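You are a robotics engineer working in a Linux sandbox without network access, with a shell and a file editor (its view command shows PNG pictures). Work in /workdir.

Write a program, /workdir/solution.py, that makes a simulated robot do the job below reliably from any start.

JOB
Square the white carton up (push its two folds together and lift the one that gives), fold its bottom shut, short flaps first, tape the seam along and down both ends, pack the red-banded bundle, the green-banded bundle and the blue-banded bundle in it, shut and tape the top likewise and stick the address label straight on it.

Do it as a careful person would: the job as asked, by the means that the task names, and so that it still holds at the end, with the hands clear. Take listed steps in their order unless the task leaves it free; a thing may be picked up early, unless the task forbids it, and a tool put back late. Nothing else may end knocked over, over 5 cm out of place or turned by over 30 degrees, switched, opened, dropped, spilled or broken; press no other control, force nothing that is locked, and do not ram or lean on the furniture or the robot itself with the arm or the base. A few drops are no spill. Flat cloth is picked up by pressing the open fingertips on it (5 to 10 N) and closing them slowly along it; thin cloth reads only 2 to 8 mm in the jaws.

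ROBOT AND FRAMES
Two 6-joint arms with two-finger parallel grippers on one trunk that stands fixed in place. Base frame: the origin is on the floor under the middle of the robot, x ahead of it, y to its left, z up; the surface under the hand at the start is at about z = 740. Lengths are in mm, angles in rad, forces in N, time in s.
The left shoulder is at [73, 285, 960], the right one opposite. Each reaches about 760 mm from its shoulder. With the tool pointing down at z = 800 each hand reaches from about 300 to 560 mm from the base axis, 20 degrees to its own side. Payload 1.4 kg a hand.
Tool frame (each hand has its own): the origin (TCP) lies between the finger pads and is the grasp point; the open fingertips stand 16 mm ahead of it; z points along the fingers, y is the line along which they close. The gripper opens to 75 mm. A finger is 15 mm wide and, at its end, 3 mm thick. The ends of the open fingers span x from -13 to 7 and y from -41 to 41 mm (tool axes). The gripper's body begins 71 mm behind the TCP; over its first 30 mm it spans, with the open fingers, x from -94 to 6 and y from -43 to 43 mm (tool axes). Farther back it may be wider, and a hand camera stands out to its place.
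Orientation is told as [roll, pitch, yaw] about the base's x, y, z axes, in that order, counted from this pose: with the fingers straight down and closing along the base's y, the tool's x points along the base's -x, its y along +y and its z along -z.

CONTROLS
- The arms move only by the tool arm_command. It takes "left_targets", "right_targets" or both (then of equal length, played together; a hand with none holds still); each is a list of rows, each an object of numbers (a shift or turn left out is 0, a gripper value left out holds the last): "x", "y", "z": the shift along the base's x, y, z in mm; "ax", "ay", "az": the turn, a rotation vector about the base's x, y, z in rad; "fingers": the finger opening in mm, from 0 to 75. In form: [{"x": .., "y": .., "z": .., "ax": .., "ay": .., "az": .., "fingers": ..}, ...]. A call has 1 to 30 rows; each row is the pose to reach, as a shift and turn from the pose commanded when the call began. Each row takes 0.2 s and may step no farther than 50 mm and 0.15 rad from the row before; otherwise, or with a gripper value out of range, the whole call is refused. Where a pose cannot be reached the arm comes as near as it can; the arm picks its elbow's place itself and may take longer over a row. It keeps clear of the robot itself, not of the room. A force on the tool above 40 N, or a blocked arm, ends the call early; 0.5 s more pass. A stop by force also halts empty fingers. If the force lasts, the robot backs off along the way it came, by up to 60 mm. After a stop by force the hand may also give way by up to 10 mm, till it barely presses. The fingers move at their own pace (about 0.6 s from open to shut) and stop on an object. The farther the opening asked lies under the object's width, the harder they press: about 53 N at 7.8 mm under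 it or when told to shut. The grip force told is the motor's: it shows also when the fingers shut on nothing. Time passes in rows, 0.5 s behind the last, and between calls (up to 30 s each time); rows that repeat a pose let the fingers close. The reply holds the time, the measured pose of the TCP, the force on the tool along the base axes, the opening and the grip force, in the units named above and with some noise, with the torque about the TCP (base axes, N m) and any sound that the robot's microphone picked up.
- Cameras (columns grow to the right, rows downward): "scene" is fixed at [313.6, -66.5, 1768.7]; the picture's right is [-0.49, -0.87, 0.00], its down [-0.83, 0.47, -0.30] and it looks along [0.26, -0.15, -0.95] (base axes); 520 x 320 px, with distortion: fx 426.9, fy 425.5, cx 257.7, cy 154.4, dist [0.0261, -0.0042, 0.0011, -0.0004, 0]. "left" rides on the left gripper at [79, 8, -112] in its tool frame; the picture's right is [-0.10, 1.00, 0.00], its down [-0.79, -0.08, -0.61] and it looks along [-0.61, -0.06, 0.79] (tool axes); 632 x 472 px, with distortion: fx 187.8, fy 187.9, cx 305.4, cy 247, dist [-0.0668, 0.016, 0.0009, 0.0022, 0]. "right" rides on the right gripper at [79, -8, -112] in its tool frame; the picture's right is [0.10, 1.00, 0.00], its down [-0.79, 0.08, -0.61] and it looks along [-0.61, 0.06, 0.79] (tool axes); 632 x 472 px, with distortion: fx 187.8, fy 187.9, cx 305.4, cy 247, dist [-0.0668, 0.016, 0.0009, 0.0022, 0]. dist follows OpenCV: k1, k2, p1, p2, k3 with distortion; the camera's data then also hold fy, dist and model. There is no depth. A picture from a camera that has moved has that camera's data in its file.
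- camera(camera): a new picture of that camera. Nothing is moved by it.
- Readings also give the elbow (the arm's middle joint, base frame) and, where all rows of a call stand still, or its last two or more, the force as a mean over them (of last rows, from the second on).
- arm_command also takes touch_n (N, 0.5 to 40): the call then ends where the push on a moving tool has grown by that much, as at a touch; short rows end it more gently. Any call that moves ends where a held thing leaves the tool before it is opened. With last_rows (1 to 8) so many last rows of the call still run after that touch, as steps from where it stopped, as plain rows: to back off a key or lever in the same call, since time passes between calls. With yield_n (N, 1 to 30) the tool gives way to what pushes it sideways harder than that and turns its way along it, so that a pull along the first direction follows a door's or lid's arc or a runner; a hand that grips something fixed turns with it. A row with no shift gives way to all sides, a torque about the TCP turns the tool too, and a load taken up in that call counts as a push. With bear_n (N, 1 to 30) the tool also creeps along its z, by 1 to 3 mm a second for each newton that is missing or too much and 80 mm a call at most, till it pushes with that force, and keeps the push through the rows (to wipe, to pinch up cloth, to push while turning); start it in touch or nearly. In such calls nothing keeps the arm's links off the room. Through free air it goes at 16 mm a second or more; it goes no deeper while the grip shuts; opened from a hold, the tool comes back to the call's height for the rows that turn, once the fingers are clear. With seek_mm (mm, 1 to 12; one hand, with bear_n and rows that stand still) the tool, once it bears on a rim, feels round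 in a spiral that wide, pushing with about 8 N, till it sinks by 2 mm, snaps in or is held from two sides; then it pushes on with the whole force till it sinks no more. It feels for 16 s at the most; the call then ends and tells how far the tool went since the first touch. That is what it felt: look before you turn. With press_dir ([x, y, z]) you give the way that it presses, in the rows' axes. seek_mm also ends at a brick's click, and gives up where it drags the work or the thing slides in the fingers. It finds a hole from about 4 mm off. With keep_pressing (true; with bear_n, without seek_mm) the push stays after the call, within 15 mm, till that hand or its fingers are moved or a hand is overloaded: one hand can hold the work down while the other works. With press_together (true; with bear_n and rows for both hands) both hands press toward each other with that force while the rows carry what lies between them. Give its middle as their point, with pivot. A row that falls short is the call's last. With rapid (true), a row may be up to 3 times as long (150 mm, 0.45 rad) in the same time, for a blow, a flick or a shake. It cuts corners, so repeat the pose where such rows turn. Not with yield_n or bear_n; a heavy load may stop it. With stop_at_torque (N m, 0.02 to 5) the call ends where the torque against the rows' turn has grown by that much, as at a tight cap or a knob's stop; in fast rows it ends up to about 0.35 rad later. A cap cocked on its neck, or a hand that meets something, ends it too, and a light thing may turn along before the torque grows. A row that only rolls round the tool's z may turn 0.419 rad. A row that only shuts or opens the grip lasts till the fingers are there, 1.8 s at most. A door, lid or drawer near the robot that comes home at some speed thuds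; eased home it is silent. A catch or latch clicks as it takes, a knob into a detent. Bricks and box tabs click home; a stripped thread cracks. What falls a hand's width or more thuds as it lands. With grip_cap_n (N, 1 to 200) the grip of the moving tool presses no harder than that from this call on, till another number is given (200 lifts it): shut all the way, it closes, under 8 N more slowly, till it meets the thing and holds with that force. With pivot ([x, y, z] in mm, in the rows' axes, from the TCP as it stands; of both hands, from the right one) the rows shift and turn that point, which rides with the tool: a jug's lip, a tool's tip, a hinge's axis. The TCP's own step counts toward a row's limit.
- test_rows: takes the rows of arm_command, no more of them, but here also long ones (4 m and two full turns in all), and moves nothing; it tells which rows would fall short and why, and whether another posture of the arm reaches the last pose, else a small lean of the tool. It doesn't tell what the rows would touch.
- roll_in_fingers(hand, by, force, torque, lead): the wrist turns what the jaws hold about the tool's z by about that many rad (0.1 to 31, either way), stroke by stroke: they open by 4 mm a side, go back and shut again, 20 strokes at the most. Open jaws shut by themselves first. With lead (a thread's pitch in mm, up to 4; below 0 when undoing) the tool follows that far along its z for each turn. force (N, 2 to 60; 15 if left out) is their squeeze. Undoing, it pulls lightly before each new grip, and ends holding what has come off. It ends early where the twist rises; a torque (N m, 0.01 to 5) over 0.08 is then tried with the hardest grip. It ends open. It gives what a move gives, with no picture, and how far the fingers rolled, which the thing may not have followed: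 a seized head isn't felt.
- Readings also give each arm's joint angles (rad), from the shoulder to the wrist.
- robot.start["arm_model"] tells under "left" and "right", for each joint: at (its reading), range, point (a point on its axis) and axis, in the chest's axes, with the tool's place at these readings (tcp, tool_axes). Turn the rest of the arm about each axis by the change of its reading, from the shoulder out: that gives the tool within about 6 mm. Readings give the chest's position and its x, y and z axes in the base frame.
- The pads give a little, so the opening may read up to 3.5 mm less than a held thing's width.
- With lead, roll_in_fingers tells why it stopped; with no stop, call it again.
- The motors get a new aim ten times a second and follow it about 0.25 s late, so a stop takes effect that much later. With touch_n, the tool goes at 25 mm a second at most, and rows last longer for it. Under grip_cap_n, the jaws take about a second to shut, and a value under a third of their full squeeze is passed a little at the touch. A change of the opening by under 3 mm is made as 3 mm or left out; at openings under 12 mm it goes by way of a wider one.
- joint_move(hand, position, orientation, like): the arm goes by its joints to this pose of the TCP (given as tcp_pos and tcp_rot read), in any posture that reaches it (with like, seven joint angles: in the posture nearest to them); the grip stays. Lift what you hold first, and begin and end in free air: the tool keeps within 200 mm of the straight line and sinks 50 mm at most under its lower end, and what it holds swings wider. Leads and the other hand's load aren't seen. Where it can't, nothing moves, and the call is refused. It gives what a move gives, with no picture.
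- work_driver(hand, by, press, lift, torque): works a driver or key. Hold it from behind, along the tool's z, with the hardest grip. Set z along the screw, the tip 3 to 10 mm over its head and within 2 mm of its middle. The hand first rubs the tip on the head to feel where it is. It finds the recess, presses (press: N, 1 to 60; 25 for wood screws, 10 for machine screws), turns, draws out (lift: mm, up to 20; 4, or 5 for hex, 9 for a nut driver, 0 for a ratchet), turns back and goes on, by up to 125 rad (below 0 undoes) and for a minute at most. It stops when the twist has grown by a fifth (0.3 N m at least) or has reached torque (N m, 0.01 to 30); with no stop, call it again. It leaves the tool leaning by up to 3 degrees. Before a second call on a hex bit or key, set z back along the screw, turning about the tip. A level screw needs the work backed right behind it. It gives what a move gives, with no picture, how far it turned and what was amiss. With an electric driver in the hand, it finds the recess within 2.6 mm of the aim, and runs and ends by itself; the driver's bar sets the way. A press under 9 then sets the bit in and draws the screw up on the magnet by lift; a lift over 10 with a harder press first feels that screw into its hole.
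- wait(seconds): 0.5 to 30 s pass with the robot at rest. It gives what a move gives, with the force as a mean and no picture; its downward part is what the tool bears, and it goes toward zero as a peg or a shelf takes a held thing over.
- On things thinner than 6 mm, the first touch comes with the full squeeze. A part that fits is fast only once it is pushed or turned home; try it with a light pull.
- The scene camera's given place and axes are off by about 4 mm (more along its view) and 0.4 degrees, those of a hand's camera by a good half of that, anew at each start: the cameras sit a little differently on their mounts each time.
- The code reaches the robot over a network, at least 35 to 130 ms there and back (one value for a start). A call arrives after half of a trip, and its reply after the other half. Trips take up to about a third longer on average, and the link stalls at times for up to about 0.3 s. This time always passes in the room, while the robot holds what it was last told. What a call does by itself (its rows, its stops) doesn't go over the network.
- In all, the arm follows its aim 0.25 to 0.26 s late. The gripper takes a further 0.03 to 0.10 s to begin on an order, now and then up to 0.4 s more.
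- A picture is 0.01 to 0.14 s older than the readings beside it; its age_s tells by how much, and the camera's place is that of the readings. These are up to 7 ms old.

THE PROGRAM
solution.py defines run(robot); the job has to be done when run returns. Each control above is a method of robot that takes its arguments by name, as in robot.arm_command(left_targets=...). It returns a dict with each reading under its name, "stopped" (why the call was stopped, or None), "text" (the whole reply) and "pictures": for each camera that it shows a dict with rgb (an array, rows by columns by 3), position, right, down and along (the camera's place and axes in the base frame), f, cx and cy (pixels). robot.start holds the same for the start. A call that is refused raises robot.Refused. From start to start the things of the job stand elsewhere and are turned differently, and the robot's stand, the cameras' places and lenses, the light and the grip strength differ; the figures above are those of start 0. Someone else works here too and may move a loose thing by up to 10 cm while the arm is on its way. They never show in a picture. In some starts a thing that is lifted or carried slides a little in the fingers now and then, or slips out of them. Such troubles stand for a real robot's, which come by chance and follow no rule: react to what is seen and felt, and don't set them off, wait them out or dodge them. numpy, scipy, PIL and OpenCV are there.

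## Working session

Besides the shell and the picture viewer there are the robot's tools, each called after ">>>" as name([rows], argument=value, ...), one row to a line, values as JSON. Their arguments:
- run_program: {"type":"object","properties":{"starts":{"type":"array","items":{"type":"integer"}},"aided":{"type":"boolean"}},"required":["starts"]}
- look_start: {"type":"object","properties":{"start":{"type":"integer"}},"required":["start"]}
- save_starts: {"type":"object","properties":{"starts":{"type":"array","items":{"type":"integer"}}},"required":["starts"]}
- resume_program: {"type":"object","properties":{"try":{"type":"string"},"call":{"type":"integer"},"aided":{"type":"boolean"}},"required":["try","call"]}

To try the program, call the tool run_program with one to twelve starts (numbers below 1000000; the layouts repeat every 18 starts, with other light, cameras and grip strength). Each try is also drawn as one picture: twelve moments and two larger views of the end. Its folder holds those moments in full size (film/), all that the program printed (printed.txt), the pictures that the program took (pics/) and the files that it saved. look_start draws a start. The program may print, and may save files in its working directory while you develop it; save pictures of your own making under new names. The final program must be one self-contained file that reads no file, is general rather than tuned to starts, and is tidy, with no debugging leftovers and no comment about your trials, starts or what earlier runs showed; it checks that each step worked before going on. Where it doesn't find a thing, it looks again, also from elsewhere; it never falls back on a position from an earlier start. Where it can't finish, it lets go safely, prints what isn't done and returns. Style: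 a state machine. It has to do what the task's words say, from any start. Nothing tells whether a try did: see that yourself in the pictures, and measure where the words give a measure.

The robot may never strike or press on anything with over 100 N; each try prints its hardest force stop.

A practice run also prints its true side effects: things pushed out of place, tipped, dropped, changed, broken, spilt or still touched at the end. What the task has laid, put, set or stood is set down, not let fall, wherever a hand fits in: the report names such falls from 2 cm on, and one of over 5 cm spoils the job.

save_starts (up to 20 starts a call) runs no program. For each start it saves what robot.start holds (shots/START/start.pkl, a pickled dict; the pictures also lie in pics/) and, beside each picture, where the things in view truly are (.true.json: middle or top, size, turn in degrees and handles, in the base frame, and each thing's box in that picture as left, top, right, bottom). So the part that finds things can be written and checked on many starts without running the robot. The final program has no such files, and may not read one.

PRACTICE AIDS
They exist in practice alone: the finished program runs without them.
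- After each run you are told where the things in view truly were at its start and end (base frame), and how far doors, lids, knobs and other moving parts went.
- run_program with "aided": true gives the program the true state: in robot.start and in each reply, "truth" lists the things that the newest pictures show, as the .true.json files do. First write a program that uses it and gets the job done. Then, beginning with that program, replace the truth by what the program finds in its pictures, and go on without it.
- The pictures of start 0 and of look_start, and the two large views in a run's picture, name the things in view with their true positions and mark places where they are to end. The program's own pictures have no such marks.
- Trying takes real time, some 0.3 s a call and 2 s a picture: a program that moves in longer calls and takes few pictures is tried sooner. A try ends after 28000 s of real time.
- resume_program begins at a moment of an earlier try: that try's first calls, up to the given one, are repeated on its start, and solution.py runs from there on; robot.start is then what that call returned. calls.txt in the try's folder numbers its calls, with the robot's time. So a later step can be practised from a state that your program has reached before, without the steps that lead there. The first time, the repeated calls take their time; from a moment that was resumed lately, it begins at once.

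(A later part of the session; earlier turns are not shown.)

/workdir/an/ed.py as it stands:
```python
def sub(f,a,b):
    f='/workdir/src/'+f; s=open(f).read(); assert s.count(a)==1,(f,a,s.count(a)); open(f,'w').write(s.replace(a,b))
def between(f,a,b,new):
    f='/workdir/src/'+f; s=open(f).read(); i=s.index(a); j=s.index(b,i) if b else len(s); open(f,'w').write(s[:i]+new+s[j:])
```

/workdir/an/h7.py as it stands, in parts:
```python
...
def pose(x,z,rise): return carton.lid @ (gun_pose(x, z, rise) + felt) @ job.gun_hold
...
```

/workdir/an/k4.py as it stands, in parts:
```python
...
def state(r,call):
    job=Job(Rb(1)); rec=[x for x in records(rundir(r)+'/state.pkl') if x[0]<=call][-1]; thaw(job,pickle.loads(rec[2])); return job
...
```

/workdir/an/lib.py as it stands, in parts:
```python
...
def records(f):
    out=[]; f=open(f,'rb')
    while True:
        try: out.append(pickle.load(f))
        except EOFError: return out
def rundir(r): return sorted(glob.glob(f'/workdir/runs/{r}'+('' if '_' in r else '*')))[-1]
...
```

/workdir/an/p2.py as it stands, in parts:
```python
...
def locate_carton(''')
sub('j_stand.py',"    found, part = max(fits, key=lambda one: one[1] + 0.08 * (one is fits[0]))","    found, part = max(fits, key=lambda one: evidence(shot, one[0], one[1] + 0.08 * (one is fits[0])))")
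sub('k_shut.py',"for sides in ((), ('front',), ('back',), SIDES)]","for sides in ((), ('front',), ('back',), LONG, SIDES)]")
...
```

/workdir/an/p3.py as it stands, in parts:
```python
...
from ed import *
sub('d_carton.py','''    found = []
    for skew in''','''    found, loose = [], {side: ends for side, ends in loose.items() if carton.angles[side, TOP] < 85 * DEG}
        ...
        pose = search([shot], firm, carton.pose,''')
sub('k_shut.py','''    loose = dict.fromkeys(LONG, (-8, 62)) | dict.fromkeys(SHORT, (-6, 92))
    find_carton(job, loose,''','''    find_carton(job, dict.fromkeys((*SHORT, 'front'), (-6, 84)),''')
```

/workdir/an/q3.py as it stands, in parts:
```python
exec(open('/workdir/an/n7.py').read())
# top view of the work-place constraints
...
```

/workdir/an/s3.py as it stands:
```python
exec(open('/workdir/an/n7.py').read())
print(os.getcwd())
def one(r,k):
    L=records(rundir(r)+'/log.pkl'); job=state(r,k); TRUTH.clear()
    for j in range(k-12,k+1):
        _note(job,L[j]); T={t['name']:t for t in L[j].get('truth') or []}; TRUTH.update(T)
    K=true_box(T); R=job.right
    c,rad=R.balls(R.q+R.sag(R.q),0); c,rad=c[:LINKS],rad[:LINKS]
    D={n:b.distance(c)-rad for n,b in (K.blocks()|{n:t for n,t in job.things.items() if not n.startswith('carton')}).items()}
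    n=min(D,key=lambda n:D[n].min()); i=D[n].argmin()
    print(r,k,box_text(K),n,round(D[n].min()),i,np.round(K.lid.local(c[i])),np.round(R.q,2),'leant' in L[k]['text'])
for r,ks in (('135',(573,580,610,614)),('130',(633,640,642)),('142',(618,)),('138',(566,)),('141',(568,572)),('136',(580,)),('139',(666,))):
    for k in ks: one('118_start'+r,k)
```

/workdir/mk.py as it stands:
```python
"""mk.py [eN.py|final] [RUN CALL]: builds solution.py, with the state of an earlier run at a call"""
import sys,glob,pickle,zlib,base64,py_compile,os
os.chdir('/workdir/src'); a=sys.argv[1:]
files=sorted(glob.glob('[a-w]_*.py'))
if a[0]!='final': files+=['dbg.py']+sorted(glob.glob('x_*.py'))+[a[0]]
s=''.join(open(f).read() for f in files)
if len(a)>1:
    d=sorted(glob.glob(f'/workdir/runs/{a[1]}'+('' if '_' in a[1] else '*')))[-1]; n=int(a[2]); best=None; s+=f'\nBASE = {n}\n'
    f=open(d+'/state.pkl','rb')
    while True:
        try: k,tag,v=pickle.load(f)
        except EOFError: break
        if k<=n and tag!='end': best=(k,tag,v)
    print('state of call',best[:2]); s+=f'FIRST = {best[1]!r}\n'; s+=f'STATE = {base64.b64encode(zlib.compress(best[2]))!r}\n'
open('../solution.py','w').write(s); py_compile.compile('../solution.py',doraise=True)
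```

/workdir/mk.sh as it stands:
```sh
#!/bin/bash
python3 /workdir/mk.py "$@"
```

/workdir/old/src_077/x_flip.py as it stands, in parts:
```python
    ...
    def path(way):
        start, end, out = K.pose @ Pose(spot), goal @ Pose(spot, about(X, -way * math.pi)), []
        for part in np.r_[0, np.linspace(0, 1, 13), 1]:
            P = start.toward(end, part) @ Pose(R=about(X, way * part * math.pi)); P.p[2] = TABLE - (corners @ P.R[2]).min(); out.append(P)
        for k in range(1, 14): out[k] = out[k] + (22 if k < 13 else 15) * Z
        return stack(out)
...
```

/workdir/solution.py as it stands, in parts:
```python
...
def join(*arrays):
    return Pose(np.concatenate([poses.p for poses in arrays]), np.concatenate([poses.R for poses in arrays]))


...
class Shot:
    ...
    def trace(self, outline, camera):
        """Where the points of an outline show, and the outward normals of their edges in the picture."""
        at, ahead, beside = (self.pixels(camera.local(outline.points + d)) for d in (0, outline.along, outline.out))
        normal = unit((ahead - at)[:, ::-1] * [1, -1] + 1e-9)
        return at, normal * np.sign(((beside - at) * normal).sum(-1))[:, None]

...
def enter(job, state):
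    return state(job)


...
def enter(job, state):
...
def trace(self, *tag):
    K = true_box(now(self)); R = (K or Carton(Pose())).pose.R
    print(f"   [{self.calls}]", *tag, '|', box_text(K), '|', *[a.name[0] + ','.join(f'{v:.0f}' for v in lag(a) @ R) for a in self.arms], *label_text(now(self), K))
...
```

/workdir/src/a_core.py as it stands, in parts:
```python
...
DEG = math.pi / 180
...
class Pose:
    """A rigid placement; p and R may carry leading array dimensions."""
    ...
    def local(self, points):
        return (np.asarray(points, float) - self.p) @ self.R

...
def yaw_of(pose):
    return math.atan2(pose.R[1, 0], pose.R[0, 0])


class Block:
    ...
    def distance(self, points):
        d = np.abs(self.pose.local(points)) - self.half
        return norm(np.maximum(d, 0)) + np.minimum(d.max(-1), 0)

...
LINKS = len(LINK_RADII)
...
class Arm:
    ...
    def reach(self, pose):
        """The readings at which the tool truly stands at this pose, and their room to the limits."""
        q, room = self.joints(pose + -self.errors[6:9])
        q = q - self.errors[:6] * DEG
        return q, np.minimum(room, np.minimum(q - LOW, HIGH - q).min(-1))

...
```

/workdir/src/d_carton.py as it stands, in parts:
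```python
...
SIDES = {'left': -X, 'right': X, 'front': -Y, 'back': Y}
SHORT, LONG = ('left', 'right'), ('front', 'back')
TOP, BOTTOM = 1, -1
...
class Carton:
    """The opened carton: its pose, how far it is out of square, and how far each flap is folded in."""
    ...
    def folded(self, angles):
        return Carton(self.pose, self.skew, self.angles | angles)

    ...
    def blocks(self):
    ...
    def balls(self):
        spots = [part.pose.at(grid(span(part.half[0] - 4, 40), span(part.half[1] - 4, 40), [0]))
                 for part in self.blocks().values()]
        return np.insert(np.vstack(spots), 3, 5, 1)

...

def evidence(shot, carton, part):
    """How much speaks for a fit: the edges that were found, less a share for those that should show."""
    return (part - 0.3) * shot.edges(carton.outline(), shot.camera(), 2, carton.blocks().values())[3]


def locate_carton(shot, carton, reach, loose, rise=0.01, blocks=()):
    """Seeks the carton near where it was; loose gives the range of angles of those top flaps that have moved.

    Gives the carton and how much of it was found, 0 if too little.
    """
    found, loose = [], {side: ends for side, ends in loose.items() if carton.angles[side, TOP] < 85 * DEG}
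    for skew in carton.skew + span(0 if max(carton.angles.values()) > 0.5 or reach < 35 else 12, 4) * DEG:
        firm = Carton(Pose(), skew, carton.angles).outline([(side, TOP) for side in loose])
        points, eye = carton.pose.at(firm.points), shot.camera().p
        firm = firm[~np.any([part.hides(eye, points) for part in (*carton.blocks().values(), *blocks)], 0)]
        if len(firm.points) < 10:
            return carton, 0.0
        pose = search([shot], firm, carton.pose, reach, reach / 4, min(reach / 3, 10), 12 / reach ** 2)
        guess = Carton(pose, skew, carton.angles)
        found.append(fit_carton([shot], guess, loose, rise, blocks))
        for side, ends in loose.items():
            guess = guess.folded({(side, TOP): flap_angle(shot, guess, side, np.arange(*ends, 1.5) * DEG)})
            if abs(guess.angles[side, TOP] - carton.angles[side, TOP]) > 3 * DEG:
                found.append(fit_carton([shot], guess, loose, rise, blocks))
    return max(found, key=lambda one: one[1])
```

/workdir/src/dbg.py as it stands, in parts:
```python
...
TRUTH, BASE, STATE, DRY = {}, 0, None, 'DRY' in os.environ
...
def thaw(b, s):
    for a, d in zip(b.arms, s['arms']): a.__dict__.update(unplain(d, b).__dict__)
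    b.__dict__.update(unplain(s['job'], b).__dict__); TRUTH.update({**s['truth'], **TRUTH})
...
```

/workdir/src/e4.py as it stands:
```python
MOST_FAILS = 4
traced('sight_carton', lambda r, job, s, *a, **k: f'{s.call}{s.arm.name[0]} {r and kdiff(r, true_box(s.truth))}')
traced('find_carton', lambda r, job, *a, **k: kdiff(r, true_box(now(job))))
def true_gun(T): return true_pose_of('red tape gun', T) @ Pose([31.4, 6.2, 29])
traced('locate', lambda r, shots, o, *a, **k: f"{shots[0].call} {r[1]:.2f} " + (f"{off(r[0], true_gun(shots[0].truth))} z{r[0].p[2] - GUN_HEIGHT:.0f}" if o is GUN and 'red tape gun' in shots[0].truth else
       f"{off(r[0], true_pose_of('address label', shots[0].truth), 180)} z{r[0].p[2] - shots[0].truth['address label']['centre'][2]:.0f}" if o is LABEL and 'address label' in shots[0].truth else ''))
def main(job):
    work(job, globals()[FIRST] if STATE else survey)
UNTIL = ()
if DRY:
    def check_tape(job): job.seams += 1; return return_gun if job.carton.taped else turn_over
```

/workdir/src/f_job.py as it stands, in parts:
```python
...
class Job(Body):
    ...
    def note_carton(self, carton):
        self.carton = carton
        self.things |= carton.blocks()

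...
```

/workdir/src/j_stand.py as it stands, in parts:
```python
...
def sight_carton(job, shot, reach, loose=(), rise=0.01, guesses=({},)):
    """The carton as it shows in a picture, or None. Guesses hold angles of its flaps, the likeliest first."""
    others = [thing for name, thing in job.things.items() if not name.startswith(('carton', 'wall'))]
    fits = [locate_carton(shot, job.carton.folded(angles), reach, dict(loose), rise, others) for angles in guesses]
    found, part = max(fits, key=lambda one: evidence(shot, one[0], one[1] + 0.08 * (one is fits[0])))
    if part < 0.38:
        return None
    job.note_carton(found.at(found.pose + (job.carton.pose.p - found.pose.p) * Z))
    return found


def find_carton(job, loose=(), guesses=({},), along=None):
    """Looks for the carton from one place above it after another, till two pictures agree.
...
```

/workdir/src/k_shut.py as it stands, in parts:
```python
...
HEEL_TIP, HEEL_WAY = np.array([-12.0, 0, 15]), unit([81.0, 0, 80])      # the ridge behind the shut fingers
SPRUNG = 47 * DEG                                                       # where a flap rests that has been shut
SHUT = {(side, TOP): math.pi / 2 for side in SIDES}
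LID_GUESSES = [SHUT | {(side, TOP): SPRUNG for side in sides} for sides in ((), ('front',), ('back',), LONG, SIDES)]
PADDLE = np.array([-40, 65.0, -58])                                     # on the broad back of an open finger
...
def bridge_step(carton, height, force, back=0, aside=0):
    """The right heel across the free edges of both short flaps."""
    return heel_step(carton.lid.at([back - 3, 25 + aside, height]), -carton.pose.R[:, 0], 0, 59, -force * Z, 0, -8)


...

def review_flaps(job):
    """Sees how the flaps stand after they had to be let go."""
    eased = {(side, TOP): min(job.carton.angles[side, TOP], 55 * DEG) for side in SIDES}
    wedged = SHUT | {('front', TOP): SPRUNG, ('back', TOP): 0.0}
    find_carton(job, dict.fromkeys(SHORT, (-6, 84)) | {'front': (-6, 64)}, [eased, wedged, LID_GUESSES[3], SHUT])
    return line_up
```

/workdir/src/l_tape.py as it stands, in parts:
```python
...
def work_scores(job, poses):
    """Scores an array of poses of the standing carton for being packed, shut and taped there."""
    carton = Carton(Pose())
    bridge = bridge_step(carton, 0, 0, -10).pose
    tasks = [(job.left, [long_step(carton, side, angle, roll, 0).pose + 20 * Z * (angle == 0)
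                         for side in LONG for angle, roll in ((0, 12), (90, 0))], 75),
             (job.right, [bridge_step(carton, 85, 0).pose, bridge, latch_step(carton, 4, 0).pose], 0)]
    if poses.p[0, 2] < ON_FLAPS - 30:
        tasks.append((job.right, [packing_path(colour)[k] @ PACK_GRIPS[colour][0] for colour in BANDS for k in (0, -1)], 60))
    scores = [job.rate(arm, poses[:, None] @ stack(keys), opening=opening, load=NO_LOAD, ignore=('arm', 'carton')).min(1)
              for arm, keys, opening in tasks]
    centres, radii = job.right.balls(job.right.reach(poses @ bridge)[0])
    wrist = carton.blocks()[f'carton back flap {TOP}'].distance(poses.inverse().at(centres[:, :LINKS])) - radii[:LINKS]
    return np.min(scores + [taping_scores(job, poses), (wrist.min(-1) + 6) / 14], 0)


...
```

```bash
cd /workdir && cat > an/p4.py <<'EOF'
import sys; sys.path.insert(0,'/workdir/an')
from ed import *
between('d_carton.py','def evidence(','def locate_carton(','')
sub('j_stand.py',"key=lambda one: evidence(shot, one[0], one[1] + 0.08 * (one is fits[0])))","key=lambda one: one[1] + 0.08 * (one is fits[0]))")
sub('k_shut.py',"for sides in ((), ('front',), ('back',), LONG, SIDES)]","for sides in ((), ('front',), ('back',), LONG)]")
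sub('k_shut.py',"SPRUNG = 47 * DEG ","SPRUNG = 51 * DEG ")
between('k_shut.py','def review_flaps(',None,'''def review_flaps(job):
    """Sees how the flaps stand after they had to be let go. Long ones that look shut are folded all the same."""
    wedged = SHUT | {('front', TOP): SPRUNG, ('back', TOP): 0.0}
    if job.carton.closing:
        carton = find_carton(job, dict.fromkeys(LONG, (-6, 64)), [LID_GUESSES[-1], wedged, SHUT])
    else:
        eased = {(side, TOP): min(job.carton.angles[side, TOP], 55 * DEG) for side in SHORT}
        carton = find_carton(job, dict.fromkeys(SHORT, (-6, 84)) | {'front': (-6, 64)}, [eased, wedged])
    job.note_carton(carton.folded({(side, TOP): min(carton.angles[side, TOP], 58 * DEG) for side in LONG}))
    return line_up
''')
EOF
python3 an/p4.py; ./mk.sh e4.py; cat go.sh; (timeout 400 ./go.sh e4.py 118_start141 69 60 > /tmp/go1.txt 2>&1 &) ; python3 an/q3.py; sleep 45; tail -70 /tmp/go1.txt | cut -c1-150
```

```text
#!/bin/bash
# go.sh eN.py RUN CALL : build and dry-run
cd /workdir; ./mk.sh $1 $2 $3 && timeout 550 python3 dry.py $2 $3 2>&1 | cut -c1-180 | grep -v '^ *$' | tail -${4:-12}
./mk.sh $1
0 478,-152,-84:0.77 492,-176,-84:0.59
1 478,-128,-84:1.00 492,-140,-84:0.95
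2 408,-164,-96:0.71 492,-164,-84:0.71
3 380,-224,-100:0.11 450,-224,-88:0.11
4 380,-224,-100:0.11 492,-200,-80:0.34
5 436,-140,-92:0.88 422,-176,-96:0.59
6 380,-224,-100:0.11 408,-224,-96:0.11
7 464,-128,-88:1.00 492,-152,-84:0.83
8 380,-212,-100:0.23 408,-224,-96:0.11
9 478,-128,-84:1.00 492,-152,-84:0.83
10 422,-152,-92:0.83 436,-176,-92:0.59
11 478,-128,-84:1.00 492,-140,-84:0.95
13 380,-224,-100:0.11 380,-224,-100:0.00
14 380,-224,-100:0.11 408,-224,-96:0.11
15 380,-224,-100:0.11 450,-224,-88:0.11
16 380,-224,-100:0.11 478,-200,-84:0.35
17 492,-152,-84:0.65 492,-164,-84:0.71
state of call (68, 'shelve')
[518] -> take_gun t=145 real=68
   locate 520 1.00 (-9 1 1.4) z0
   locate 523 1.00 (-9 1 1.4) z0
   [528] hold (array([-80.21, -24.  ,  -3.99]), array([0., 0., 0.])) | [ 293. -336.  747.] yaw -135 [ 0. -1.  0.] th 2 L0 R0 F0 B0 | l0,0,0 r0,0,0
   [531] hold (array([-80.21, -24.  ,  -3.99]), array([0., 0., 0.])) | [ 293. -336.  747.] yaw -135 [ 0. -1.  0.] th 2 L0 R0 F0 B0 | l0,0,0 r0,0,0
[531] -> tape t=145 real=69
   [532] 140 -41 85 | [ 293. -336.  747.] yaw -135 [ 0. -1.  0.] th 2 L0 R0 F0 B0 | l0,0,0 r0,0,0
   [534] 126.0 -41.0 85.0 -7.0 | [ 293. -336.  747.] yaw -135 [ 0. -1.  0.] th 2 L0 R0 F0 B0 | l0,0,0 r0,0,0
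   [535] 126.0 -13.0 85.0 -6.0 -1.0 | [ 293. -336.  747.] yaw -135 [ 0. -1.  0.] th 2 L0 R0 F0 B0 | l0,0,0 r0,0,0
   [537] 104 22 82 | [ 293. -336.  747.] yaw -135 [ 0. -1.  0.] th 2 L0 R0 F0 B0 | l0,0,0 r0,0,0
   [538] 104.0 16.0 82.0 0.0 3.0 | [ 293. -336.  747.] yaw -135 [ 0. -1.  0.] th 2 L0 R0 F0 B0 | l0,0,0 r0,0,0
   [539] 104.0 16.0 82.0 0.0 7.0 | [ 293. -336.  747.] yaw -135 [ 0. -1.  0.] th 2 L0 R0 F0 B0 | l0,0,0 r0,0,0
   [540] 25.0 16.0 82.0 -1.0 7.0 | [ 293. -336.  747.] yaw -135 [ 0. -1.  0.] th 2 L0 R0 F0 B0 | l0,0,0 r0,0,0
   [544] -82.0 16.0 29.0 -1.0 7.0 | [ 293. -336.  747.] yaw -135 [ 0. -1.  0.] th 2 L0 R0 F0 B0 | l0,0,0 r0,0,0
   [545] -101.0 16.0 18.0 -1.0 7.0 | [ 293. -336.  747.] yaw -135 [ 0. -1.  0.] th 2 L0 R0 F0 B0 | l0,0,0 r0,0,0
   [546] -133 -21 -10 | [ 293. -336.  747.] yaw -135 [ 0. -1.  0.] th 2 L0 R0 F0 B0 | l0,0,0 r0,0,0
   [546] steady [17.8  6.8  1.3] [-75.   0.   3.] | [ 293. -336.  747.] yaw -135 [ 0. -1.  0.] th 2 L0 R0 F0 B0 | l0,0,0 r0,0,0
   [550] -126.0 -21.0 -10.0 3.0 | [ 293. -336.  747.] yaw -135 [ 0. -1.  0.] th 2 L0 R0 F0 B0 | l0,0,0 r0,0,0
   [552] -126.0 -21.0 -10.0 8.0 | [ 293. -336.  747.] yaw -135 [ 0. -1.  0.] th 2 L0 R0 F0 B0 | l0,0,0 r0,0,0
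   [553] -126.0 -55.0 0.0 8.0 1.0 | [ 293. -336.  747.] yaw -135 [ 0. -1.  0.] th 2 L0 R0 F0 B0 | l0,0,0 r0,0,0
   [554] -126.0 -55.0 0.0 | [ 293. -336.  747.] yaw -135 [ 0. -1.  0.] th 2 L0 R0 F0 B0 | l0,0,0 r0,0,0
   [558] -190 -30 35 | [ 293. -336.  747.] yaw -135 [ 0. -1.  0.] th 2 L0 R0 F0 B0 | l0,0,0 r0,0,0
[558] -> put_gun_down t=145 real=71
   [561] hold (array([-80.21, -24.  ,  -3.99]), array([0., 0., 0.])) | [ 293. -336.  747.] yaw -135 [ 0. -1.  0.] th 2 L0 R0 F0 B0 | l0,0,0 r0,0,0
[566] -> check_tape t=145 real=72
[566] -> return_gun t=145 real=72
   locate 568 1.00 (-9 1 1.4) z0
[568] -> reach_label t=145 real=72
   sight_carton 572r (157 112 47 y47.1 s-83 90 90 90 90)
   sight_carton 574r (157 112 47 y47.1 s-83 90 90 90 90)
   find_carton (157 112 47 y47.1 s-83 90 90 90 90)
   [574] slide 0.31 67 (array([  0., -50.,   0.]), np.float64(1.0)) 0.7891666666666668 | [ 293. -336.  747.] yaw -135 [ 0. -1.  0.] th 2 L0 R0 F0 B0 |
   [578] 0 0 | [ 293. -336.  747.] yaw -135 [ 0. -1.  0.] th 2 L0 R0 F0 B0 | l0,0,0 r0,0,0
   [579] 0 3 | [ 293. -336.  747.] yaw -135 [ 0. -1.  0.] th 2 L0 R0 F0 B0 | l0,0,0 r0,0,0
   [580] 0 8.0 | [ 293. -336.  747.] yaw -135 [ 0. -1.  0.] th 2 L0 R0 F0 B0 | l0,0,0 r0,0,0
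   [581] 2 8.0 | [ 293. -336.  747.] yaw -135 [ 0. -1.  0.] th 2 L0 R0 F0 B0 | l0,0,0 r0,0,0
   [582] 3 8.0 | [ 293. -336.  747.] yaw -135 [ 0. -1.  0.] th 2 L0 R0 F0 B0 | l0,0,0 r0,0,0
   [583] 3 0 | [ 293. -336.  747.] yaw -135 [ 0. -1.  0.] th 2 L0 R0 F0 B0 | l0,0,0 r0,0,0
   [584] 3 0 | [ 293. -336.  747.] yaw -135 [ 0. -1.  0.] th 2 L0 R0 F0 B0 | l0,0,0 r0,0,0
[584] -> reach_label t=145 real=81
   sight_carton 589r (157 62 47 y47.1 s-83 90 90 90 90)
   sight_carton 591r (157 62 47 y47.1 s-83 90 90 90 90)
   find_carton (157 62 47 y47.1 s-83 90 90 90 90)
[591] -> take_label t=145 real=82
   [591] 0.7891666666666668 left [ -3. -59.   0.] [0. 0. 1.] 15 | [ 293. -336.  747.] yaw -135 [ 0. -1.  0.] th 2 L0 R0 F0 B0 | l0,0,0 r0,0,0
   locate 594 1.00 (-18 -2 -0.7) z-0
[598] -> stick_label t=145 real=82
   sight_carton 601r (157 62 47 y47.1 s-83 90 90 90 90)
   [601] aim True (array([0., 0., 0.]), array([0., 0., 0.])) | [ 293. -336.  747.] yaw -135 [ 0. -1.  0.] th 2 L0 R0 F0 B0 | l0,0,0 r0,0,0
   [602] laid 0.6774785640468923 [ 0.03  0.1  -1.  ] | [ 293. -336.  747.] yaw -135 [ 0. -1.  0.] th 2 L0 R0 F0 B0 | l0,0,0 r0,0,0
   [606] released | [ 293. -336.  747.] yaw -135 [ 0. -1.  0.] th 2 L0 R0 F0 B0 | l0,0,0 r0,0,0
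[607] -> press_label t=145 real=83
   sight_carton 610r (157 62 47 y47.1 s-83 90 90 90 90)
   locate 610 1.00 (-207 -130 -43.0) z32
   [610] label 1.0 [  0. -31.   3.] -90.0 | [ 293. -336.  747.] yaw -135 [ 0. -1.  0.] th 2 L0 R0 F0 B0 | l0,0,0 r0,0,0
   sight_carton 622r (157 62 47 y47.1 s-83 90 90 90 90)
   locate 622 1.00 (-207 -130 -43.0) z32
   [622] label 1.0 [  0. -31.   3.] -90.0 | [ 293. -336.  747.] yaw -135 [ 0. -1.  0.] th 2 L0 R0 F0 B0 | l0,0,0 r0,0,0
The carton is packed, taped and labelled.
end 625
```

```bash
cd /workdir && cat >> an/s3.py <<'EOF'
for r,k in (('135',573),('135',610),('130',633),('142',618),('138',566),('141',568),('136',580),('139',666)):
    r='118_start'+r; job=state(r,k); L=records(rundir(r)+'/log.pkl'); TRUTH.clear()
    K=[x for x in records(rundir(r)+'/shots.pkl') if x[0]<=k][-1]; thaw(job,K[3]); K=job.carton
    c=Carton(Pose()); b=bridge_step(c,0,0,-10).pose; cen,rad=job.right.balls(job.right.reach(K.pose@b)[0])
    print(r,k,np.round(K.pose.p),round(yaw_of(K.pose)/DEG),np.round((c.blocks()['carton back flap 1'].distance(K.pose.local(cen[:LINKS]))-rad[:LINKS]).min()))
EOF
python3 an/s3.py | tail -8; grep -c FAIL /tmp/go1.txt
```

```text
118_start135 573 [ 485. -156.  793.] -85 7.0
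118_start135 610 [ 498. -181.  793.] -84 4.0
118_start130 633 [ 516. -192.  793.] -76 -5.0
118_start142 618 [ 487. -193.  793.] -80 -0.0
118_start138 566 [ 498. -163.  793.] -84 6.0
118_start141 568 [ 447. -229.  793.] -90 4.0
118_start136 580 [ 436. -185.  793.] -93 11.0
118_start139 666 [ 370. -230.  793.] -101 12.0
0
```

```bash
cd /workdir && sed -i 's/(wrist.min(-1) + 6) \/ 14/(wrist.min(-1) - 1) \/ 12/' src/l_tape.py && python3 - <<'EOF'
s=open('/workdir/mk.py').read()
s=s.replace("if len(a)>1:","if a[0]=='final':\n    s=''.join(l for l in s.splitlines(True) if '.trace(' not in l or 'shot.trace' in l or 'self.trace(outline' in l)\n    s=s.replace('def enter(job, state):\\n    return state(job)\\n\\n\\n','').replace('enter(job, state)','state(job)')\nif len(a)>1:",1)
open('/workdir/mk.py','w').write(s)
EOF
./mk.sh final && grep -n "trace" solution.py; wc solution.py; python3 an/q3.py; ./mk.sh e4.py; tail -3 solution.py
```

```text
802:    def trace(self, outline, camera):
813:        at, normal = self.trace(outline, camera)
  3134  20254 156163 solution.py
0 464,-164,-88:0.66 464,-176,-88:0.53
1 450,-140,-88:0.90 464,-152,-88:0.77
2 408,-164,-96:0.71 422,-176,-96:0.59
3 380,-224,-100:0.11 380,-224,-100:0.03
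4 380,-224,-100:0.11 408,-224,-96:0.11
5 436,-140,-92:0.88 422,-176,-96:0.59
6 380,-224,-100:0.11 408,-224,-96:0.11
7 464,-128,-88:1.00 464,-164,-88:0.70
8 380,-212,-100:0.23 408,-224,-96:0.11
9 464,-128,-88:0.97 450,-176,-92:0.59
10 422,-152,-92:0.83 436,-176,-92:0.59
11 450,-128,-88:0.99 464,-152,-88:0.76
13 380,-224,-100:0.11 380,-224,-100:0.00
14 380,-224,-100:0.11 408,-224,-96:0.11
15 380,-224,-100:0.11 422,-224,-92:0.11
16 380,-224,-100:0.11 408,-224,-96:0.11
17 492,-152,-84:0.52 464,-176,-88:0.59
UNTIL = ()
if DRY:
    def check_tape(job): job.seams += 1; return return_gun if job.carton.taped else turn_over
```

>>> run_program(starts=[144,146,147,148,149,150,151,152,156,157,158,161], aided=true)

```text
start 144: the program ran to its end; ended at 1452 s after 749 calls; force stops 0; side effects: none; picture: runs/120_start144/film.png
truly, at the start (base frame, mm): red-banded bundle middle [694.0, -12.0, 757.0], turned -123.0 degrees; white carton inside top [479.0, -303.0, 818.0], turned -173.0 degrees; green-banded bundle middle [444.0, -148.0, 757.0], turned -157.0 degrees; blue-banded bundle middle [647.0, -138.0, 757.0], turned 94.0 degrees; address label middle [766.0, -201.0, 815.0], turned -109.0 degrees; white carton back bottom flap middle [325.0, -278.0, 751.0], turned to 0.0 degrees (shut 90.0, open 0.0); white carton right bottom flap middle [291.0, -287.0, 744.0], turned to -0.0 degrees (shut 90.0, open 0.0); white carton back wall middle [336.0, -367.0, 751.0], turned to 178.0 degrees (shut 90.0, open 0.0); white carton right wall middle [301.0, -371.0, 744.0], turned to 2.0 degrees (shut 90.0, open 0.0); white carton front bottom flap middle [474.0, -259.0, 742.0], turned to 0.0 degrees (shut 90.0, open 0.0); white carton back top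 flap middle [348.0, -455.0, 751.0], turned to 0.0 degrees (shut 90.0, open 0.0); white carton right top flap middle [312.0, -455.0, 744.0], turned to -0.0 degrees (shut 90.0, open 0.0); white carton left bottom flap middle [509.0, -259.0, 748.0], turned to 0.0 degrees (shut 90.0, open 0.0); white carton left wall middle [520.0, -343.0, 748.0], turned to 2.0 degrees (shut 90.0, open 0.0); white carton front top flap middle [496.0, -436.0, 742.0], turned to 0.0 degrees (shut 90.0, open 0.0); white carton left top flap middle [531.0, -427.0, 748.0], turned to 0.0 degrees (shut 90.0, open 0.0)
truly, at the end (base frame, mm): white carton middle [292.0, -217.0, 792.0], turned 64.0 degrees; address label middle [335.0, -235.0, 845.0], turned -26.0 degrees; white carton left top flap middle [328.0, -313.0, 839.0], turned to 89.7 degrees (shut 90.0, open 0.0); white carton left wall middle [313.0, -348.0, 792.0], turned to 87.4 degrees (shut 90.0, open 0.0); white carton front top flap middle [326.0, -234.0, 843.0], turned to 90.0 degrees (shut 90.0, open 0.0); white carton back top flap middle [398.0, -262.0, 843.0], turned to 89.6 degrees (shut 90.0, open 0.0); white carton back wall middle [432.0, -279.0, 792.0], turned to 92.6 degrees (shut 90.0, open 0.0); white carton right top flap middle [396.0, -182.0, 839.0], turned to 89.7 degrees (shut 90.0, open 0.0); red tape gun middle [222.0, -664.0, 769.0], turned -16.0 degrees
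truly, parts that move: white carton back bottom flap turns from 90 (shut) to 0 (open) degrees: 0 at the start, -5.6 to 90.1 on the way, 90 at the end; white carton right bottom flap turns from 90 (shut) to 0 (open) degrees: -0 at the start, -0 to 101.4 on the way, 89.7 at the end; white carton back wall turns from 90 (shut) to 0 (open) degrees: 178 at the start, 45 to 178 on the way, 92.6 at the end; white carton right wall turns from 90 (shut) to 0 (open) degrees: 2 at the start, 2 to 135 on the way, 87.4 at the end; white carton front bottom flap turns from 90 (shut) to 0 (open) degrees: 0 at the start, -1.5 to 90 on the way, 90 at the end; white carton back top flap turns from 90 (shut) to 0 (open) degrees: 0 at the start, -1.5 to 90.3 on the way, 89.6 at the end; white carton right top flap turns from 90 (shut) to 0 (open) degrees: -0 at the start, -0 to 97.7 on the way, 89.7 at the end; white carton left bottom flap turns from 90 (shut) to 0 (open) degrees: 0 at the start, -5.5 to 101 on the way, 89.7 at the end

start 146: the program ran to its end; ended at 955 s after 558 calls; force stops 0; side effects: order gun is still touched; bundle red is still touched; bundle green is still touched; bundle blue is still touched; order carton back bottom is still touched; order carton front bottom is still touched; picture: runs/120_start146/film.png
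truly, at the start (base frame, mm): red-banded bundle middle [573.0, 25.0, 757.0], turned 38.0 degrees; white carton inside top [370.0, -274.0, 818.0], turned -159.0 degrees; green-banded bundle middle [546.0, -172.0, 757.0], turned -129.0 degrees; blue-banded bundle middle [599.0, -281.0, 757.0], turned 128.0 degrees; address label middle [667.0, -33.0, 815.0], turned -127.0 degrees; white carton back wall middle [245.0, -368.0, 751.0], turned to 178.0 degrees (shut 90.0, open 0.0); white carton back bottom flap middle [214.0, -285.0, 751.0], turned to 0.0 degrees (shut 90.0, open 0.0); white carton right bottom flap middle [183.0, -301.0, 744.0], turned to -0.0 degrees (shut 90.0, open 0.0); white carton right wall middle [212.0, -381.0, 744.0], turned to 2.0 degrees (shut 90.0, open 0.0); white carton front bottom flap middle [354.0, -232.0, 742.0], turned to 0.0 degrees (shut 90.0, open 0.0); white carton left bottom flap middle [388.0, -224.0, 748.0], turned to 0.0 degrees (shut 90.0, open 0.0); white carton left wall middle [418.0, -303.0, 748.0], turned to 2.0 degrees (shut 90.0, open 0.0); white carton back top flap middle [277.0, -451.0, 751.0], turned to 0.0 degrees (shut 90.0, open 0.0); white carton right top flap middle [242.0, -460.0, 744.0], turned to -0.0 degrees (shut 90.0, open 0.0); white carton front top flap middle [417.0, -399.0, 742.0], turned to 0.0 degrees (shut 90.0, open 0.0); white carton left top flap middle [448.0, -382.0, 748.0], turned to 0.0 degrees (shut 90.0, open 0.0)
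truly, at the end (base frame, mm): white carton middle [509.0, -178.0, 866.0], turned 84.0 degrees; red-banded bundle middle [127.0, -14.0, 873.0], turned 166.0 degrees; white carton inside top [433.0, -170.0, 911.0], turned 84.0 degrees; green-banded bundle middle [104.0, 84.0, 873.0], turned 166.0 degrees; blue-banded bundle middle [130.0, -105.0, 873.0], turned -15.0 degrees; address label middle [667.0, -33.0, 815.0], turned -127.0 degrees; white carton back bottom flap middle [394.0, -165.0, 917.0], turned to 89.7 degrees (shut 90.0, open 0.0); red tape gun middle [403.0, -331.0, 992.0], turned -149.0 degrees; white carton right bottom flap middle [441.0, -96.0, 913.0], turned to 89.7 degrees (shut 90.0, open 0.0); white carton front bottom flap middle [471.0, -174.0, 917.0], turned to 89.7 degrees (shut 90.0, open 0.0); white carton back wall middle [356.0, -161.0, 866.0], turned to 90.4 degrees (shut 90.0, open 0.0); white carton left bottom flap middle [425.0, -243.0, 913.0], turned to 89.7 degrees (shut 90.0, open 0.0); white carton right wall middle [445.0, -58.0, 866.0], turned to 89.6 degrees (shut 90.0, open 0.0); white carton left wall middle [420.0, -281.0, 866.0], turned to 89.6 degrees (shut 90.0, open 0.0); white carton back top flap middle [358.0, -161.0, 778.0], turned to 3.2 degrees (shut 90.0, open 0.0); white carton right top flap middle [445.0, -58.0, 781.0], turned to -0.0 degrees (shut 90.0, open 0.0)
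truly, parts that move: white carton back wall turns from 90 (shut) to 0 (open) degrees: 178 at the start, 45 to 178 on the way, 90.4 at the end; white carton back bottom flap turns from 90 (shut) to 0 (open) degrees: 0 at the start, -1.8 to 90.3 on the way, 89.7 at the end; white carton right bottom flap turns from 90 (shut) to 0 (open) degrees: -0 at the start, -0 to 107.5 on the way, 89.7 at the end; white carton right wall turns from 90 (shut) to 0 (open) degrees: 2 at the start, 2 to 135 on the way, 89.6 at the end; white carton front bottom flap turns from 90 (shut) to 0 (open) degrees: 0 at the start, -1.6 to 90.3 on the way, 89.7 at the end; white carton left bottom flap turns from 90 (shut) to 0 (open) degrees: 0 at the start, -5.9 to 118.2 on the way, 89.7 at the end; white carton left wall turns from 90 (shut) to 0 (open) degrees: 2 at the start, 2 to 135 on the way, 89.6 at the end; white carton back top flap turns from 90 (shut) to 0 (open) degrees: 0 at the start, -2.8 to 3.9 on the way, 3.2 at the end

start 147: the program ran to its end; ended at 1482 s after 760 calls; force stops 0; side effects: none; picture: runs/120_start147/film.png
truly, at the start (base frame, mm): white carton middle [305.0, -297.0, 742.0], turned -97.0 degrees; red-banded bundle middle [530.0, 49.0, 757.0], turned 23.0 degrees; white carton inside top [260.0, -292.0, 818.0], turned -97.0 degrees; green-banded bundle middle [372.0, -62.0, 757.0], turned -128.0 degrees; blue-banded bundle middle [519.0, -120.0, 757.0], turned -28.0 degrees; address label middle [632.0, -171.0, 815.0], turned -129.0 degrees; white carton left wall middle [309.0, -262.0, 748.0], turned to 2.0 degrees (shut 90.0, open 0.0); white carton left bottom flap middle [225.0, -252.0, 748.0], turned to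 0.0 degrees (shut 90.0, open 0.0); white carton front bottom flap middle [217.0, -286.0, 742.0], turned to 0.0 degrees (shut 90.0, open 0.0); white carton left top flap middle [393.0, -272.0, 748.0], turned to 0.0 degrees (shut 90.0, open 0.0); white carton front top flap middle [393.0, -308.0, 742.0], turned to 0.0 degrees (shut 90.0, open 0.0); white carton back wall middle [287.0, -446.0, 751.0], turned to 178.0 degrees (shut 90.0, open 0.0); white carton back bottom flap middle [199.0, -435.0, 751.0], turned to 0.0 degrees (shut 90.0, open 0.0); white carton back top flap middle [375.0, -456.0, 751.0], turned to 0.0 degrees (shut 90.0, open 0.0); red tape gun middle [63.0, -574.0, 769.0], turned -25.0 degrees; label feeder middle [653.0, -188.0, 777.0], turned -129.0 degrees
truly, at the end (base frame, mm): white carton middle [295.0, -255.0, 792.0], turned 80.0 degrees; address label middle [632.0, -172.0, 815.0], turned -128.0 degrees; white carton right top flap middle [384.0, -193.0, 839.0], turned to 89.7 degrees (shut 90.0, open 0.0); white carton right wall middle [389.0, -155.0, 792.0], turned to 88.3 degrees (shut 90.0, open 0.0); white carton front top flap middle [332.0, -261.0, 843.0], turned to 89.9 degrees (shut 90.0, open 0.0); white carton back top flap middle [409.0, -270.0, 843.0], turned to 89.9 degrees (shut 90.0, open 0.0); white carton back wall middle [447.0, -276.0, 792.0], turned to 91.7 degrees (shut 90.0, open 0.0); white carton left top flap middle [357.0, -338.0, 839.0], turned to 89.7 degrees (shut 90.0, open 0.0); red tape gun middle [557.0, -92.0, 769.0], turned -173.0 degrees; white carton left wall middle [352.0, -376.0, 792.0], turned to 88.3 degrees (shut 90.0, open 0.0); label feeder middle [653.0, -188.0, 777.0], turned -128.0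 degrees; carton leaflet middle [597.0, -544.0, 873.0], turned -139.0 degrees
truly, parts that move: white carton left wall turns from 90 (shut) to 0 (open) degrees: 2 at the start, 2 to 135 on the way, 88.3 at the end; white carton left bottom flap turns from 90 (shut) to 0 (open) degrees: 0 at the start, -5.5 to 100.6 on the way, 89.7 at the end; white carton front bottom flap turns from 90 (shut) to 0 (open) degrees: 0 at the start, -1.6 to 90 on the way, 90 at the end; white carton left top flap turns from 90 (shut) to 0 (open) degrees: 0 at the start, 0 to 94.7 on the way, 89.7 at the end; white carton front top flap turns from 90 (shut) to 0 (open) degrees: 0 at the start, -1.6 to 90.3 on the way, 89.9 at the end; white carton back wall turns from 90 (shut) to 0 (open) degrees: 178 at the start, 45 to 178 on the way, 91.7 at the end; white carton back bottom flap turns from 90 (shut) to 0 (open) degrees: 0 at the start, -4.2 to 90.3 on the way, 90 at the end; white carton back top flap turns from 90 (shut) to 0 (open) degrees: 0 at the start, -2.6 to 90.1 on the way, 89.9 at the end

start 148: the program ran to its end; ended at 1439 s after 742 calls; force stops 0; side effects: none; picture: runs/120_start148/film.png
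truly, at the start (base frame, mm): red-banded bundle middle [577.0, -37.0, 757.0], turned -176.0 degrees; white carton inside top [356.0, -330.0, 818.0], turned -137.0 degrees; green-banded bundle middle [432.0, -158.0, 757.0], turned -129.0 degrees; blue-banded bundle middle [559.0, -253.0, 757.0], turned -47.0 degrees; address label middle [689.0, -204.0, 815.0], turned -125.0 degrees; white carton back bottom flap middle [217.0, -401.0, 751.0], turned to 0.0 degrees (shut 90.0, open 0.0); white carton front bottom flap middle [326.0, -298.0, 742.0], turned to 0.0 degrees (shut 90.0, open 0.0); white carton left bottom flap middle [354.0, -276.0, 748.0], turned to 0.0 degrees (shut 90.0, open 0.0); white carton right bottom flap middle [194.0, -428.0, 744.0], turned to -0.0 degrees (shut 90.0, open 0.0); white carton back wall middle [278.0, -465.0, 751.0], turned to 178.0 degrees (shut 90.0, open 0.0); white carton left wall middle [412.0, -338.0, 748.0], turned to 2.0 degrees (shut 90.0, open 0.0); white carton right wall middle [252.0, -489.0, 744.0], turned to 2.0 degrees (shut 90.0, open 0.0); white carton back top flap middle [339.0, -530.0, 751.0], turned to 0.0 degrees (shut 90.0, open 0.0); white carton front top flap middle [448.0, -427.0, 742.0], turned to 0.0 degrees (shut 90.0, open 0.0); white carton left top flap middle [471.0, -400.0, 748.0], turned to 0.0 degrees (shut 90.0, open 0.0); white carton right top flap middle [310.0, -551.0, 744.0], turned to -0.0 degrees (shut 90.0, open 0.0)
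truly, at the end (base frame, mm): white carton middle [269.0, -293.0, 792.0], turned 85.0 degrees; address label middle [309.0, -296.0, 845.0], turned 175.0 degrees; white carton left top flap middle [338.0, -369.0, 839.0], turned to 89.7 degrees (shut 90.0, open 0.0); white carton front top flap middle [307.0, -296.0, 843.0], turned to 89.9 degrees (shut 90.0, open 0.0); white carton back top flap middle [385.0, -296.0, 843.0], turned to 89.8 degrees (shut 90.0, open 0.0); white carton left wall middle [336.0, -407.0, 792.0], turned to 87.4 degrees (shut 90.0, open 0.0); white carton right top flap middle [354.0, -223.0, 839.0], turned to 89.7 degrees (shut 90.0, open 0.0); white carton back wall middle [423.0, -299.0, 792.0], turned to 92.6 degrees (shut 90.0, open 0.0); red tape gun middle [116.0, -575.0, 769.0], turned -29.0 degrees; carton leaflet middle [524.0, -601.0, 873.0], turned -133.0 degrees; white carton right wall middle [356.0, -185.0, 792.0], turned to 87.4 degrees (shut 90.0, open 0.0)
truly, parts that move: white carton back bottom flap turns from 90 (shut) to 0 (open) degrees: 0 at the start, -2.7 to 90.2 on the way, 90 at the end; white carton front bottom flap turns from 90 (shut) to 0 (open) degrees: 0 at the start, -1.9 to 90 on the way, 90 at the end; white carton left bottom flap turns from 90 (shut) to 0 (open) degrees: 0 at the start, -5.4 to 99.7 on the way, 89.7 at the end; white carton right bottom flap turns from 90 (shut) to 0 (open) degrees: -0 at the start, -0 to 100 on the way, 89.7 at the end; white carton back wall turns from 90 (shut) to 0 (open) degrees: 178 at the start, 45 to 178 on the way, 92.6 at the end; white carton left wall turns from 90 (shut) to 0 (open) degrees: 2 at the start, 2 to 135 on the way, 87.4 at the end; white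 carton right wall turns from 90 (shut) to 0 (open) degrees: 2 at the start, 2 to 135 on the way, 87.4 at the end; white carton back top flap turns from 90 (shut) to 0 (open) degrees: 0 at the start, -1.7 to 90.1 on the way, 89.8 at the end

start 149: the program ran to its end; ended at 1770 s after 911 calls; force stops 7, the hardest at 42 N; side effects: none; picture: runs/120_start149/film.png
truly, at the start (base frame, mm): white carton middle [345.0, -82.0, 742.0], turned -144.0 degrees; red-banded bundle middle [563.0, 204.0, 757.0], turned -50.0 degrees; white carton inside top [319.0, -46.0, 818.0], turned -144.0 degrees; green-banded bundle middle [488.0, 94.0, 757.0], turned 78.0 degrees; blue-banded bundle middle [564.0, -19.0, 757.0], turned 108.0 degrees; address label middle [679.0, 99.0, 815.0], turned -129.0 degrees; carton leaflet middle [606.0, -317.0, 873.0], turned -119.0 degrees; white carton back top flap middle [275.0, -242.0, 751.0], turned to 0.0 degrees (shut 90.0, open 0.0); white carton front top flap middle [397.0, -154.0, 742.0], turned to 0.0 degrees (shut 90.0, open 0.0); white carton left top flap middle [423.0, -131.0, 748.0], turned to 0.0 degrees (shut 90.0, open 0.0); white carton back wall middle [223.0, -170.0, 751.0], turned to 178.0 degrees (shut 90.0, open 0.0); white carton left wall middle [373.0, -62.0, 748.0], turned to 2.0 degrees (shut 90.0, open 0.0); red tape gun middle [110.0, -450.0, 769.0], turned -22.0 degrees; white carton back bottom flap middle [171.0, -98.0, 751.0], turned to 0.0 degrees (shut 90.0, open 0.0); white carton front bottom flap middle [293.0, -10.0, 742.0], turned to 0.0 degrees (shut 90.0, open 0.0); white carton left bottom flap middle [323.0, 7.0, 748.0], turned to 0.0 degrees (shut 90.0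, open 0.0)
truly, at the end (base frame, mm): white carton middle [337.0, -169.0, 792.0], turned 88.0 degrees; address label middle [382.0, -172.0, 845.0], turned 178.0 degrees; white carton left top flap middle [412.0, -248.0, 839.0], turned to 89.7 degrees (shut 90.0, open 0.0); red tape gun middle [180.0, -462.0, 769.0], turned 14.0 degrees; white carton left wall middle [409.0, -286.0, 792.0], turned to 92.3 degrees (shut 90.0, open 0.0); white carton front top flap middle [375.0, -170.0, 843.0], turned to 90.0 degrees (shut 90.0, open 0.0); white carton back top flap middle [452.0, -179.0, 843.0], turned to 89.8 degrees (shut 90.0, open 0.0)
truly, parts that move: white carton back top flap turns from 90 (shut) to 0 (open) degrees: 0 at the start, -2.4 to 90.3 on the way, 89.8 at the end; white carton front top flap turns from 90 (shut) to 0 (open) degrees: 0 at the start, -2.1 to 90.3 on the way, 90 at the end; white carton left top flap turns from 90 (shut) to 0 (open) degrees: 0 at the start, 0 to 98.6 on the way, 89.7 at the end; white carton back wall turns from 90 (shut) to 0 (open) degrees: 178 at the start, 45 to 178 on the way, 87.7 at the end; white carton left wall turns from 90 (shut) to 0 (open) degrees: 2 at the start, 2 to 135 on the way, 92.3 at the end; white carton back bottom flap turns from 90 (shut) to 0 (open) degrees: 0 at the start, -3.9 to 90.3 on the way, 90 at the end; white carton front bottom flap turns from 90 (shut) to 0 (open) degrees: 0 at the start, -1.8 to 90 on the way, 90 at the end; white carton left bottom flap turns from 90 (shut) to 0 (open) degrees: 0 at the start, -5.5 to 100.9 on the way, 89.7 at the end

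start 150: the program ran to its end; ended at 1504 s after 753 calls; force stops 0; side effects: none; picture: runs/120_start150/film.png
truly, at the start (base frame, mm): red-banded bundle middle [506.0, -210.0, 757.0], turned -76.0 degrees; white carton inside top [280.0, -216.0, 818.0], turned -135.0 degrees; green-banded bundle middle [407.0, -18.0, 757.0], turned 102.0 degrees; blue-banded bundle middle [508.0, 81.0, 757.0], turned -119.0 degrees; address label middle [590.0, -110.0, 815.0], turned -135.0 degrees; white carton left wall middle [336.0, -223.0, 748.0], turned to 2.0 degrees (shut 90.0, open 0.0); white carton left top flap middle [396.0, -283.0, 748.0], turned to 0.0 degrees (shut 90.0, open 0.0); white carton front top flap middle [374.0, -310.0, 742.0], turned to 0.0 degrees (shut 90.0, open 0.0); white carton left bottom flap middle [276.0, -163.0, 748.0], turned to 0.0 degrees (shut 90.0, open 0.0); white carton front bottom flap middle [248.0, -185.0, 742.0], turned to 0.0 degrees (shut 90.0, open 0.0); white carton back wall middle [205.0, -354.0, 751.0], turned to 178.0 degrees (shut 90.0, open 0.0); white carton back top flap middle [268.0, -416.0, 751.0], turned to 0.0 degrees (shut 90.0, open 0.0); white carton back bottom flap middle [142.0, -291.0, 751.0], turned to 0.0 degrees (shut 90.0, open 0.0); carton leaflet middle [505.0, -547.0, 873.0], turned -135.0 degrees; label feeder middle [609.0, -128.0, 777.0], turned -135.0 degrees
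truly, at the end (base frame, mm): white carton middle [338.0, -219.0, 792.0], turned 88.0 degrees; address label middle [379.0, -229.0, 845.0], turned 179.0 degrees; white carton left top flap middle [414.0, -298.0, 839.0], turned to 89.7 degrees (shut 90.0, open 0.0); white carton front top flap middle [376.0, -220.0, 843.0], turned to 90.0 degrees (shut 90.0, open 0.0); white carton left wall middle [411.0, -336.0, 792.0], turned to 92.3 degrees (shut 90.0, open 0.0); carton leaflet middle [505.0, -547.0, 873.0], turned -135.0 degrees; white carton back top flap middle [453.0, -228.0, 843.0], turned to 89.9 degrees (shut 90.0, open 0.0); white carton right top flap middle [415.0, -151.0, 839.0], turned to 89.7 degrees (shut 90.0, open 0.0); red tape gun middle [31.0, -549.0, 769.0], turned -33.0 degrees
truly, parts that move: white carton left wall turns from 90 (shut) to 0 (open) degrees: 2 at the start, 2 to 135 on the way, 92.3 at the end; white carton left top flap turns from 90 (shut) to 0 (open) degrees: 0 at the start, 0 to 98.6 on the way, 89.7 at the end; white carton front top flap turns from 90 (shut) to 0 (open) degrees: 0 at the start, -5.4 to 90.3 on the way, 90 at the end; white carton left bottom flap turns from 90 (shut) to 0 (open) degrees: 0 at the start, -5.4 to 99.8 on the way, 89.7 at the end; white carton front bottom flap turns from 90 (shut) to 0 (open) degrees: 0 at the start, -2.2 to 90 on the way, 90 at the end; white carton back wall turns from 90 (shut) to 0 (open) degrees: 178 at the start, 45 to 178 on the way, 87.7 at the end; white carton back top flap turns from 90 (shut) to 0 (open) degrees: 0 at the start, -2.4 to 90.3 on the way, 89.9 at the end; white carton back bottom flap turns from 90 (shut) to 0 (open) degrees: 0 at the start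, -5.8 to 90.3 on the way, 90 at the end

start 151: the program ran to its end; ended at 1474 s after 764 calls; force stops 0; side effects: none; picture: runs/120_start151/film.png
truly, at the start (base frame, mm): red-banded bundle middle [593.0, 129.0, 757.0], turned -144.0 degrees; white carton inside top [389.0, -101.0, 818.0], turned -139.0 degrees; green-banded bundle middle [503.0, 47.0, 757.0], turned -130.0 degrees; blue-banded bundle middle [661.0, -11.0, 757.0], turned 154.0 degrees; address label middle [709.0, -129.0, 815.0], turned -126.0 degrees; white carton back wall middle [306.0, -234.0, 751.0], turned to 178.0 degrees (shut 90.0, open 0.0); white carton back bottom flap middle [247.0, -167.0, 751.0], turned to 0.0 degrees (shut 90.0, open 0.0); white carton back top flap middle [365.0, -300.0, 751.0], turned to 0.0 degrees (shut 90.0, open 0.0); white carton left wall middle [445.0, -111.0, 748.0], turned to 2.0 degrees (shut 90.0, open 0.0); white carton front bottom flap middle [360.0, -68.0, 742.0], turned to 0.0 degrees (shut 90.0, open 0.0); white carton front top flap middle [477.0, -201.0, 742.0], turned to 0.0 degrees (shut 90.0, open 0.0); white carton left bottom flap middle [389.0, -48.0, 748.0], turned to 0.0 degrees (shut 90.0, open 0.0); white carton left top flap middle [501.0, -175.0, 748.0], turned to 0.0 degrees (shut 90.0, open 0.0); carton leaflet middle [609.0, -459.0, 873.0], turned -142.0 degrees; red tape gun middle [227.0, -513.0, 769.0], turned -44.0 degrees; label feeder middle [730.0, -144.0, 777.0], turned -126.0 degrees
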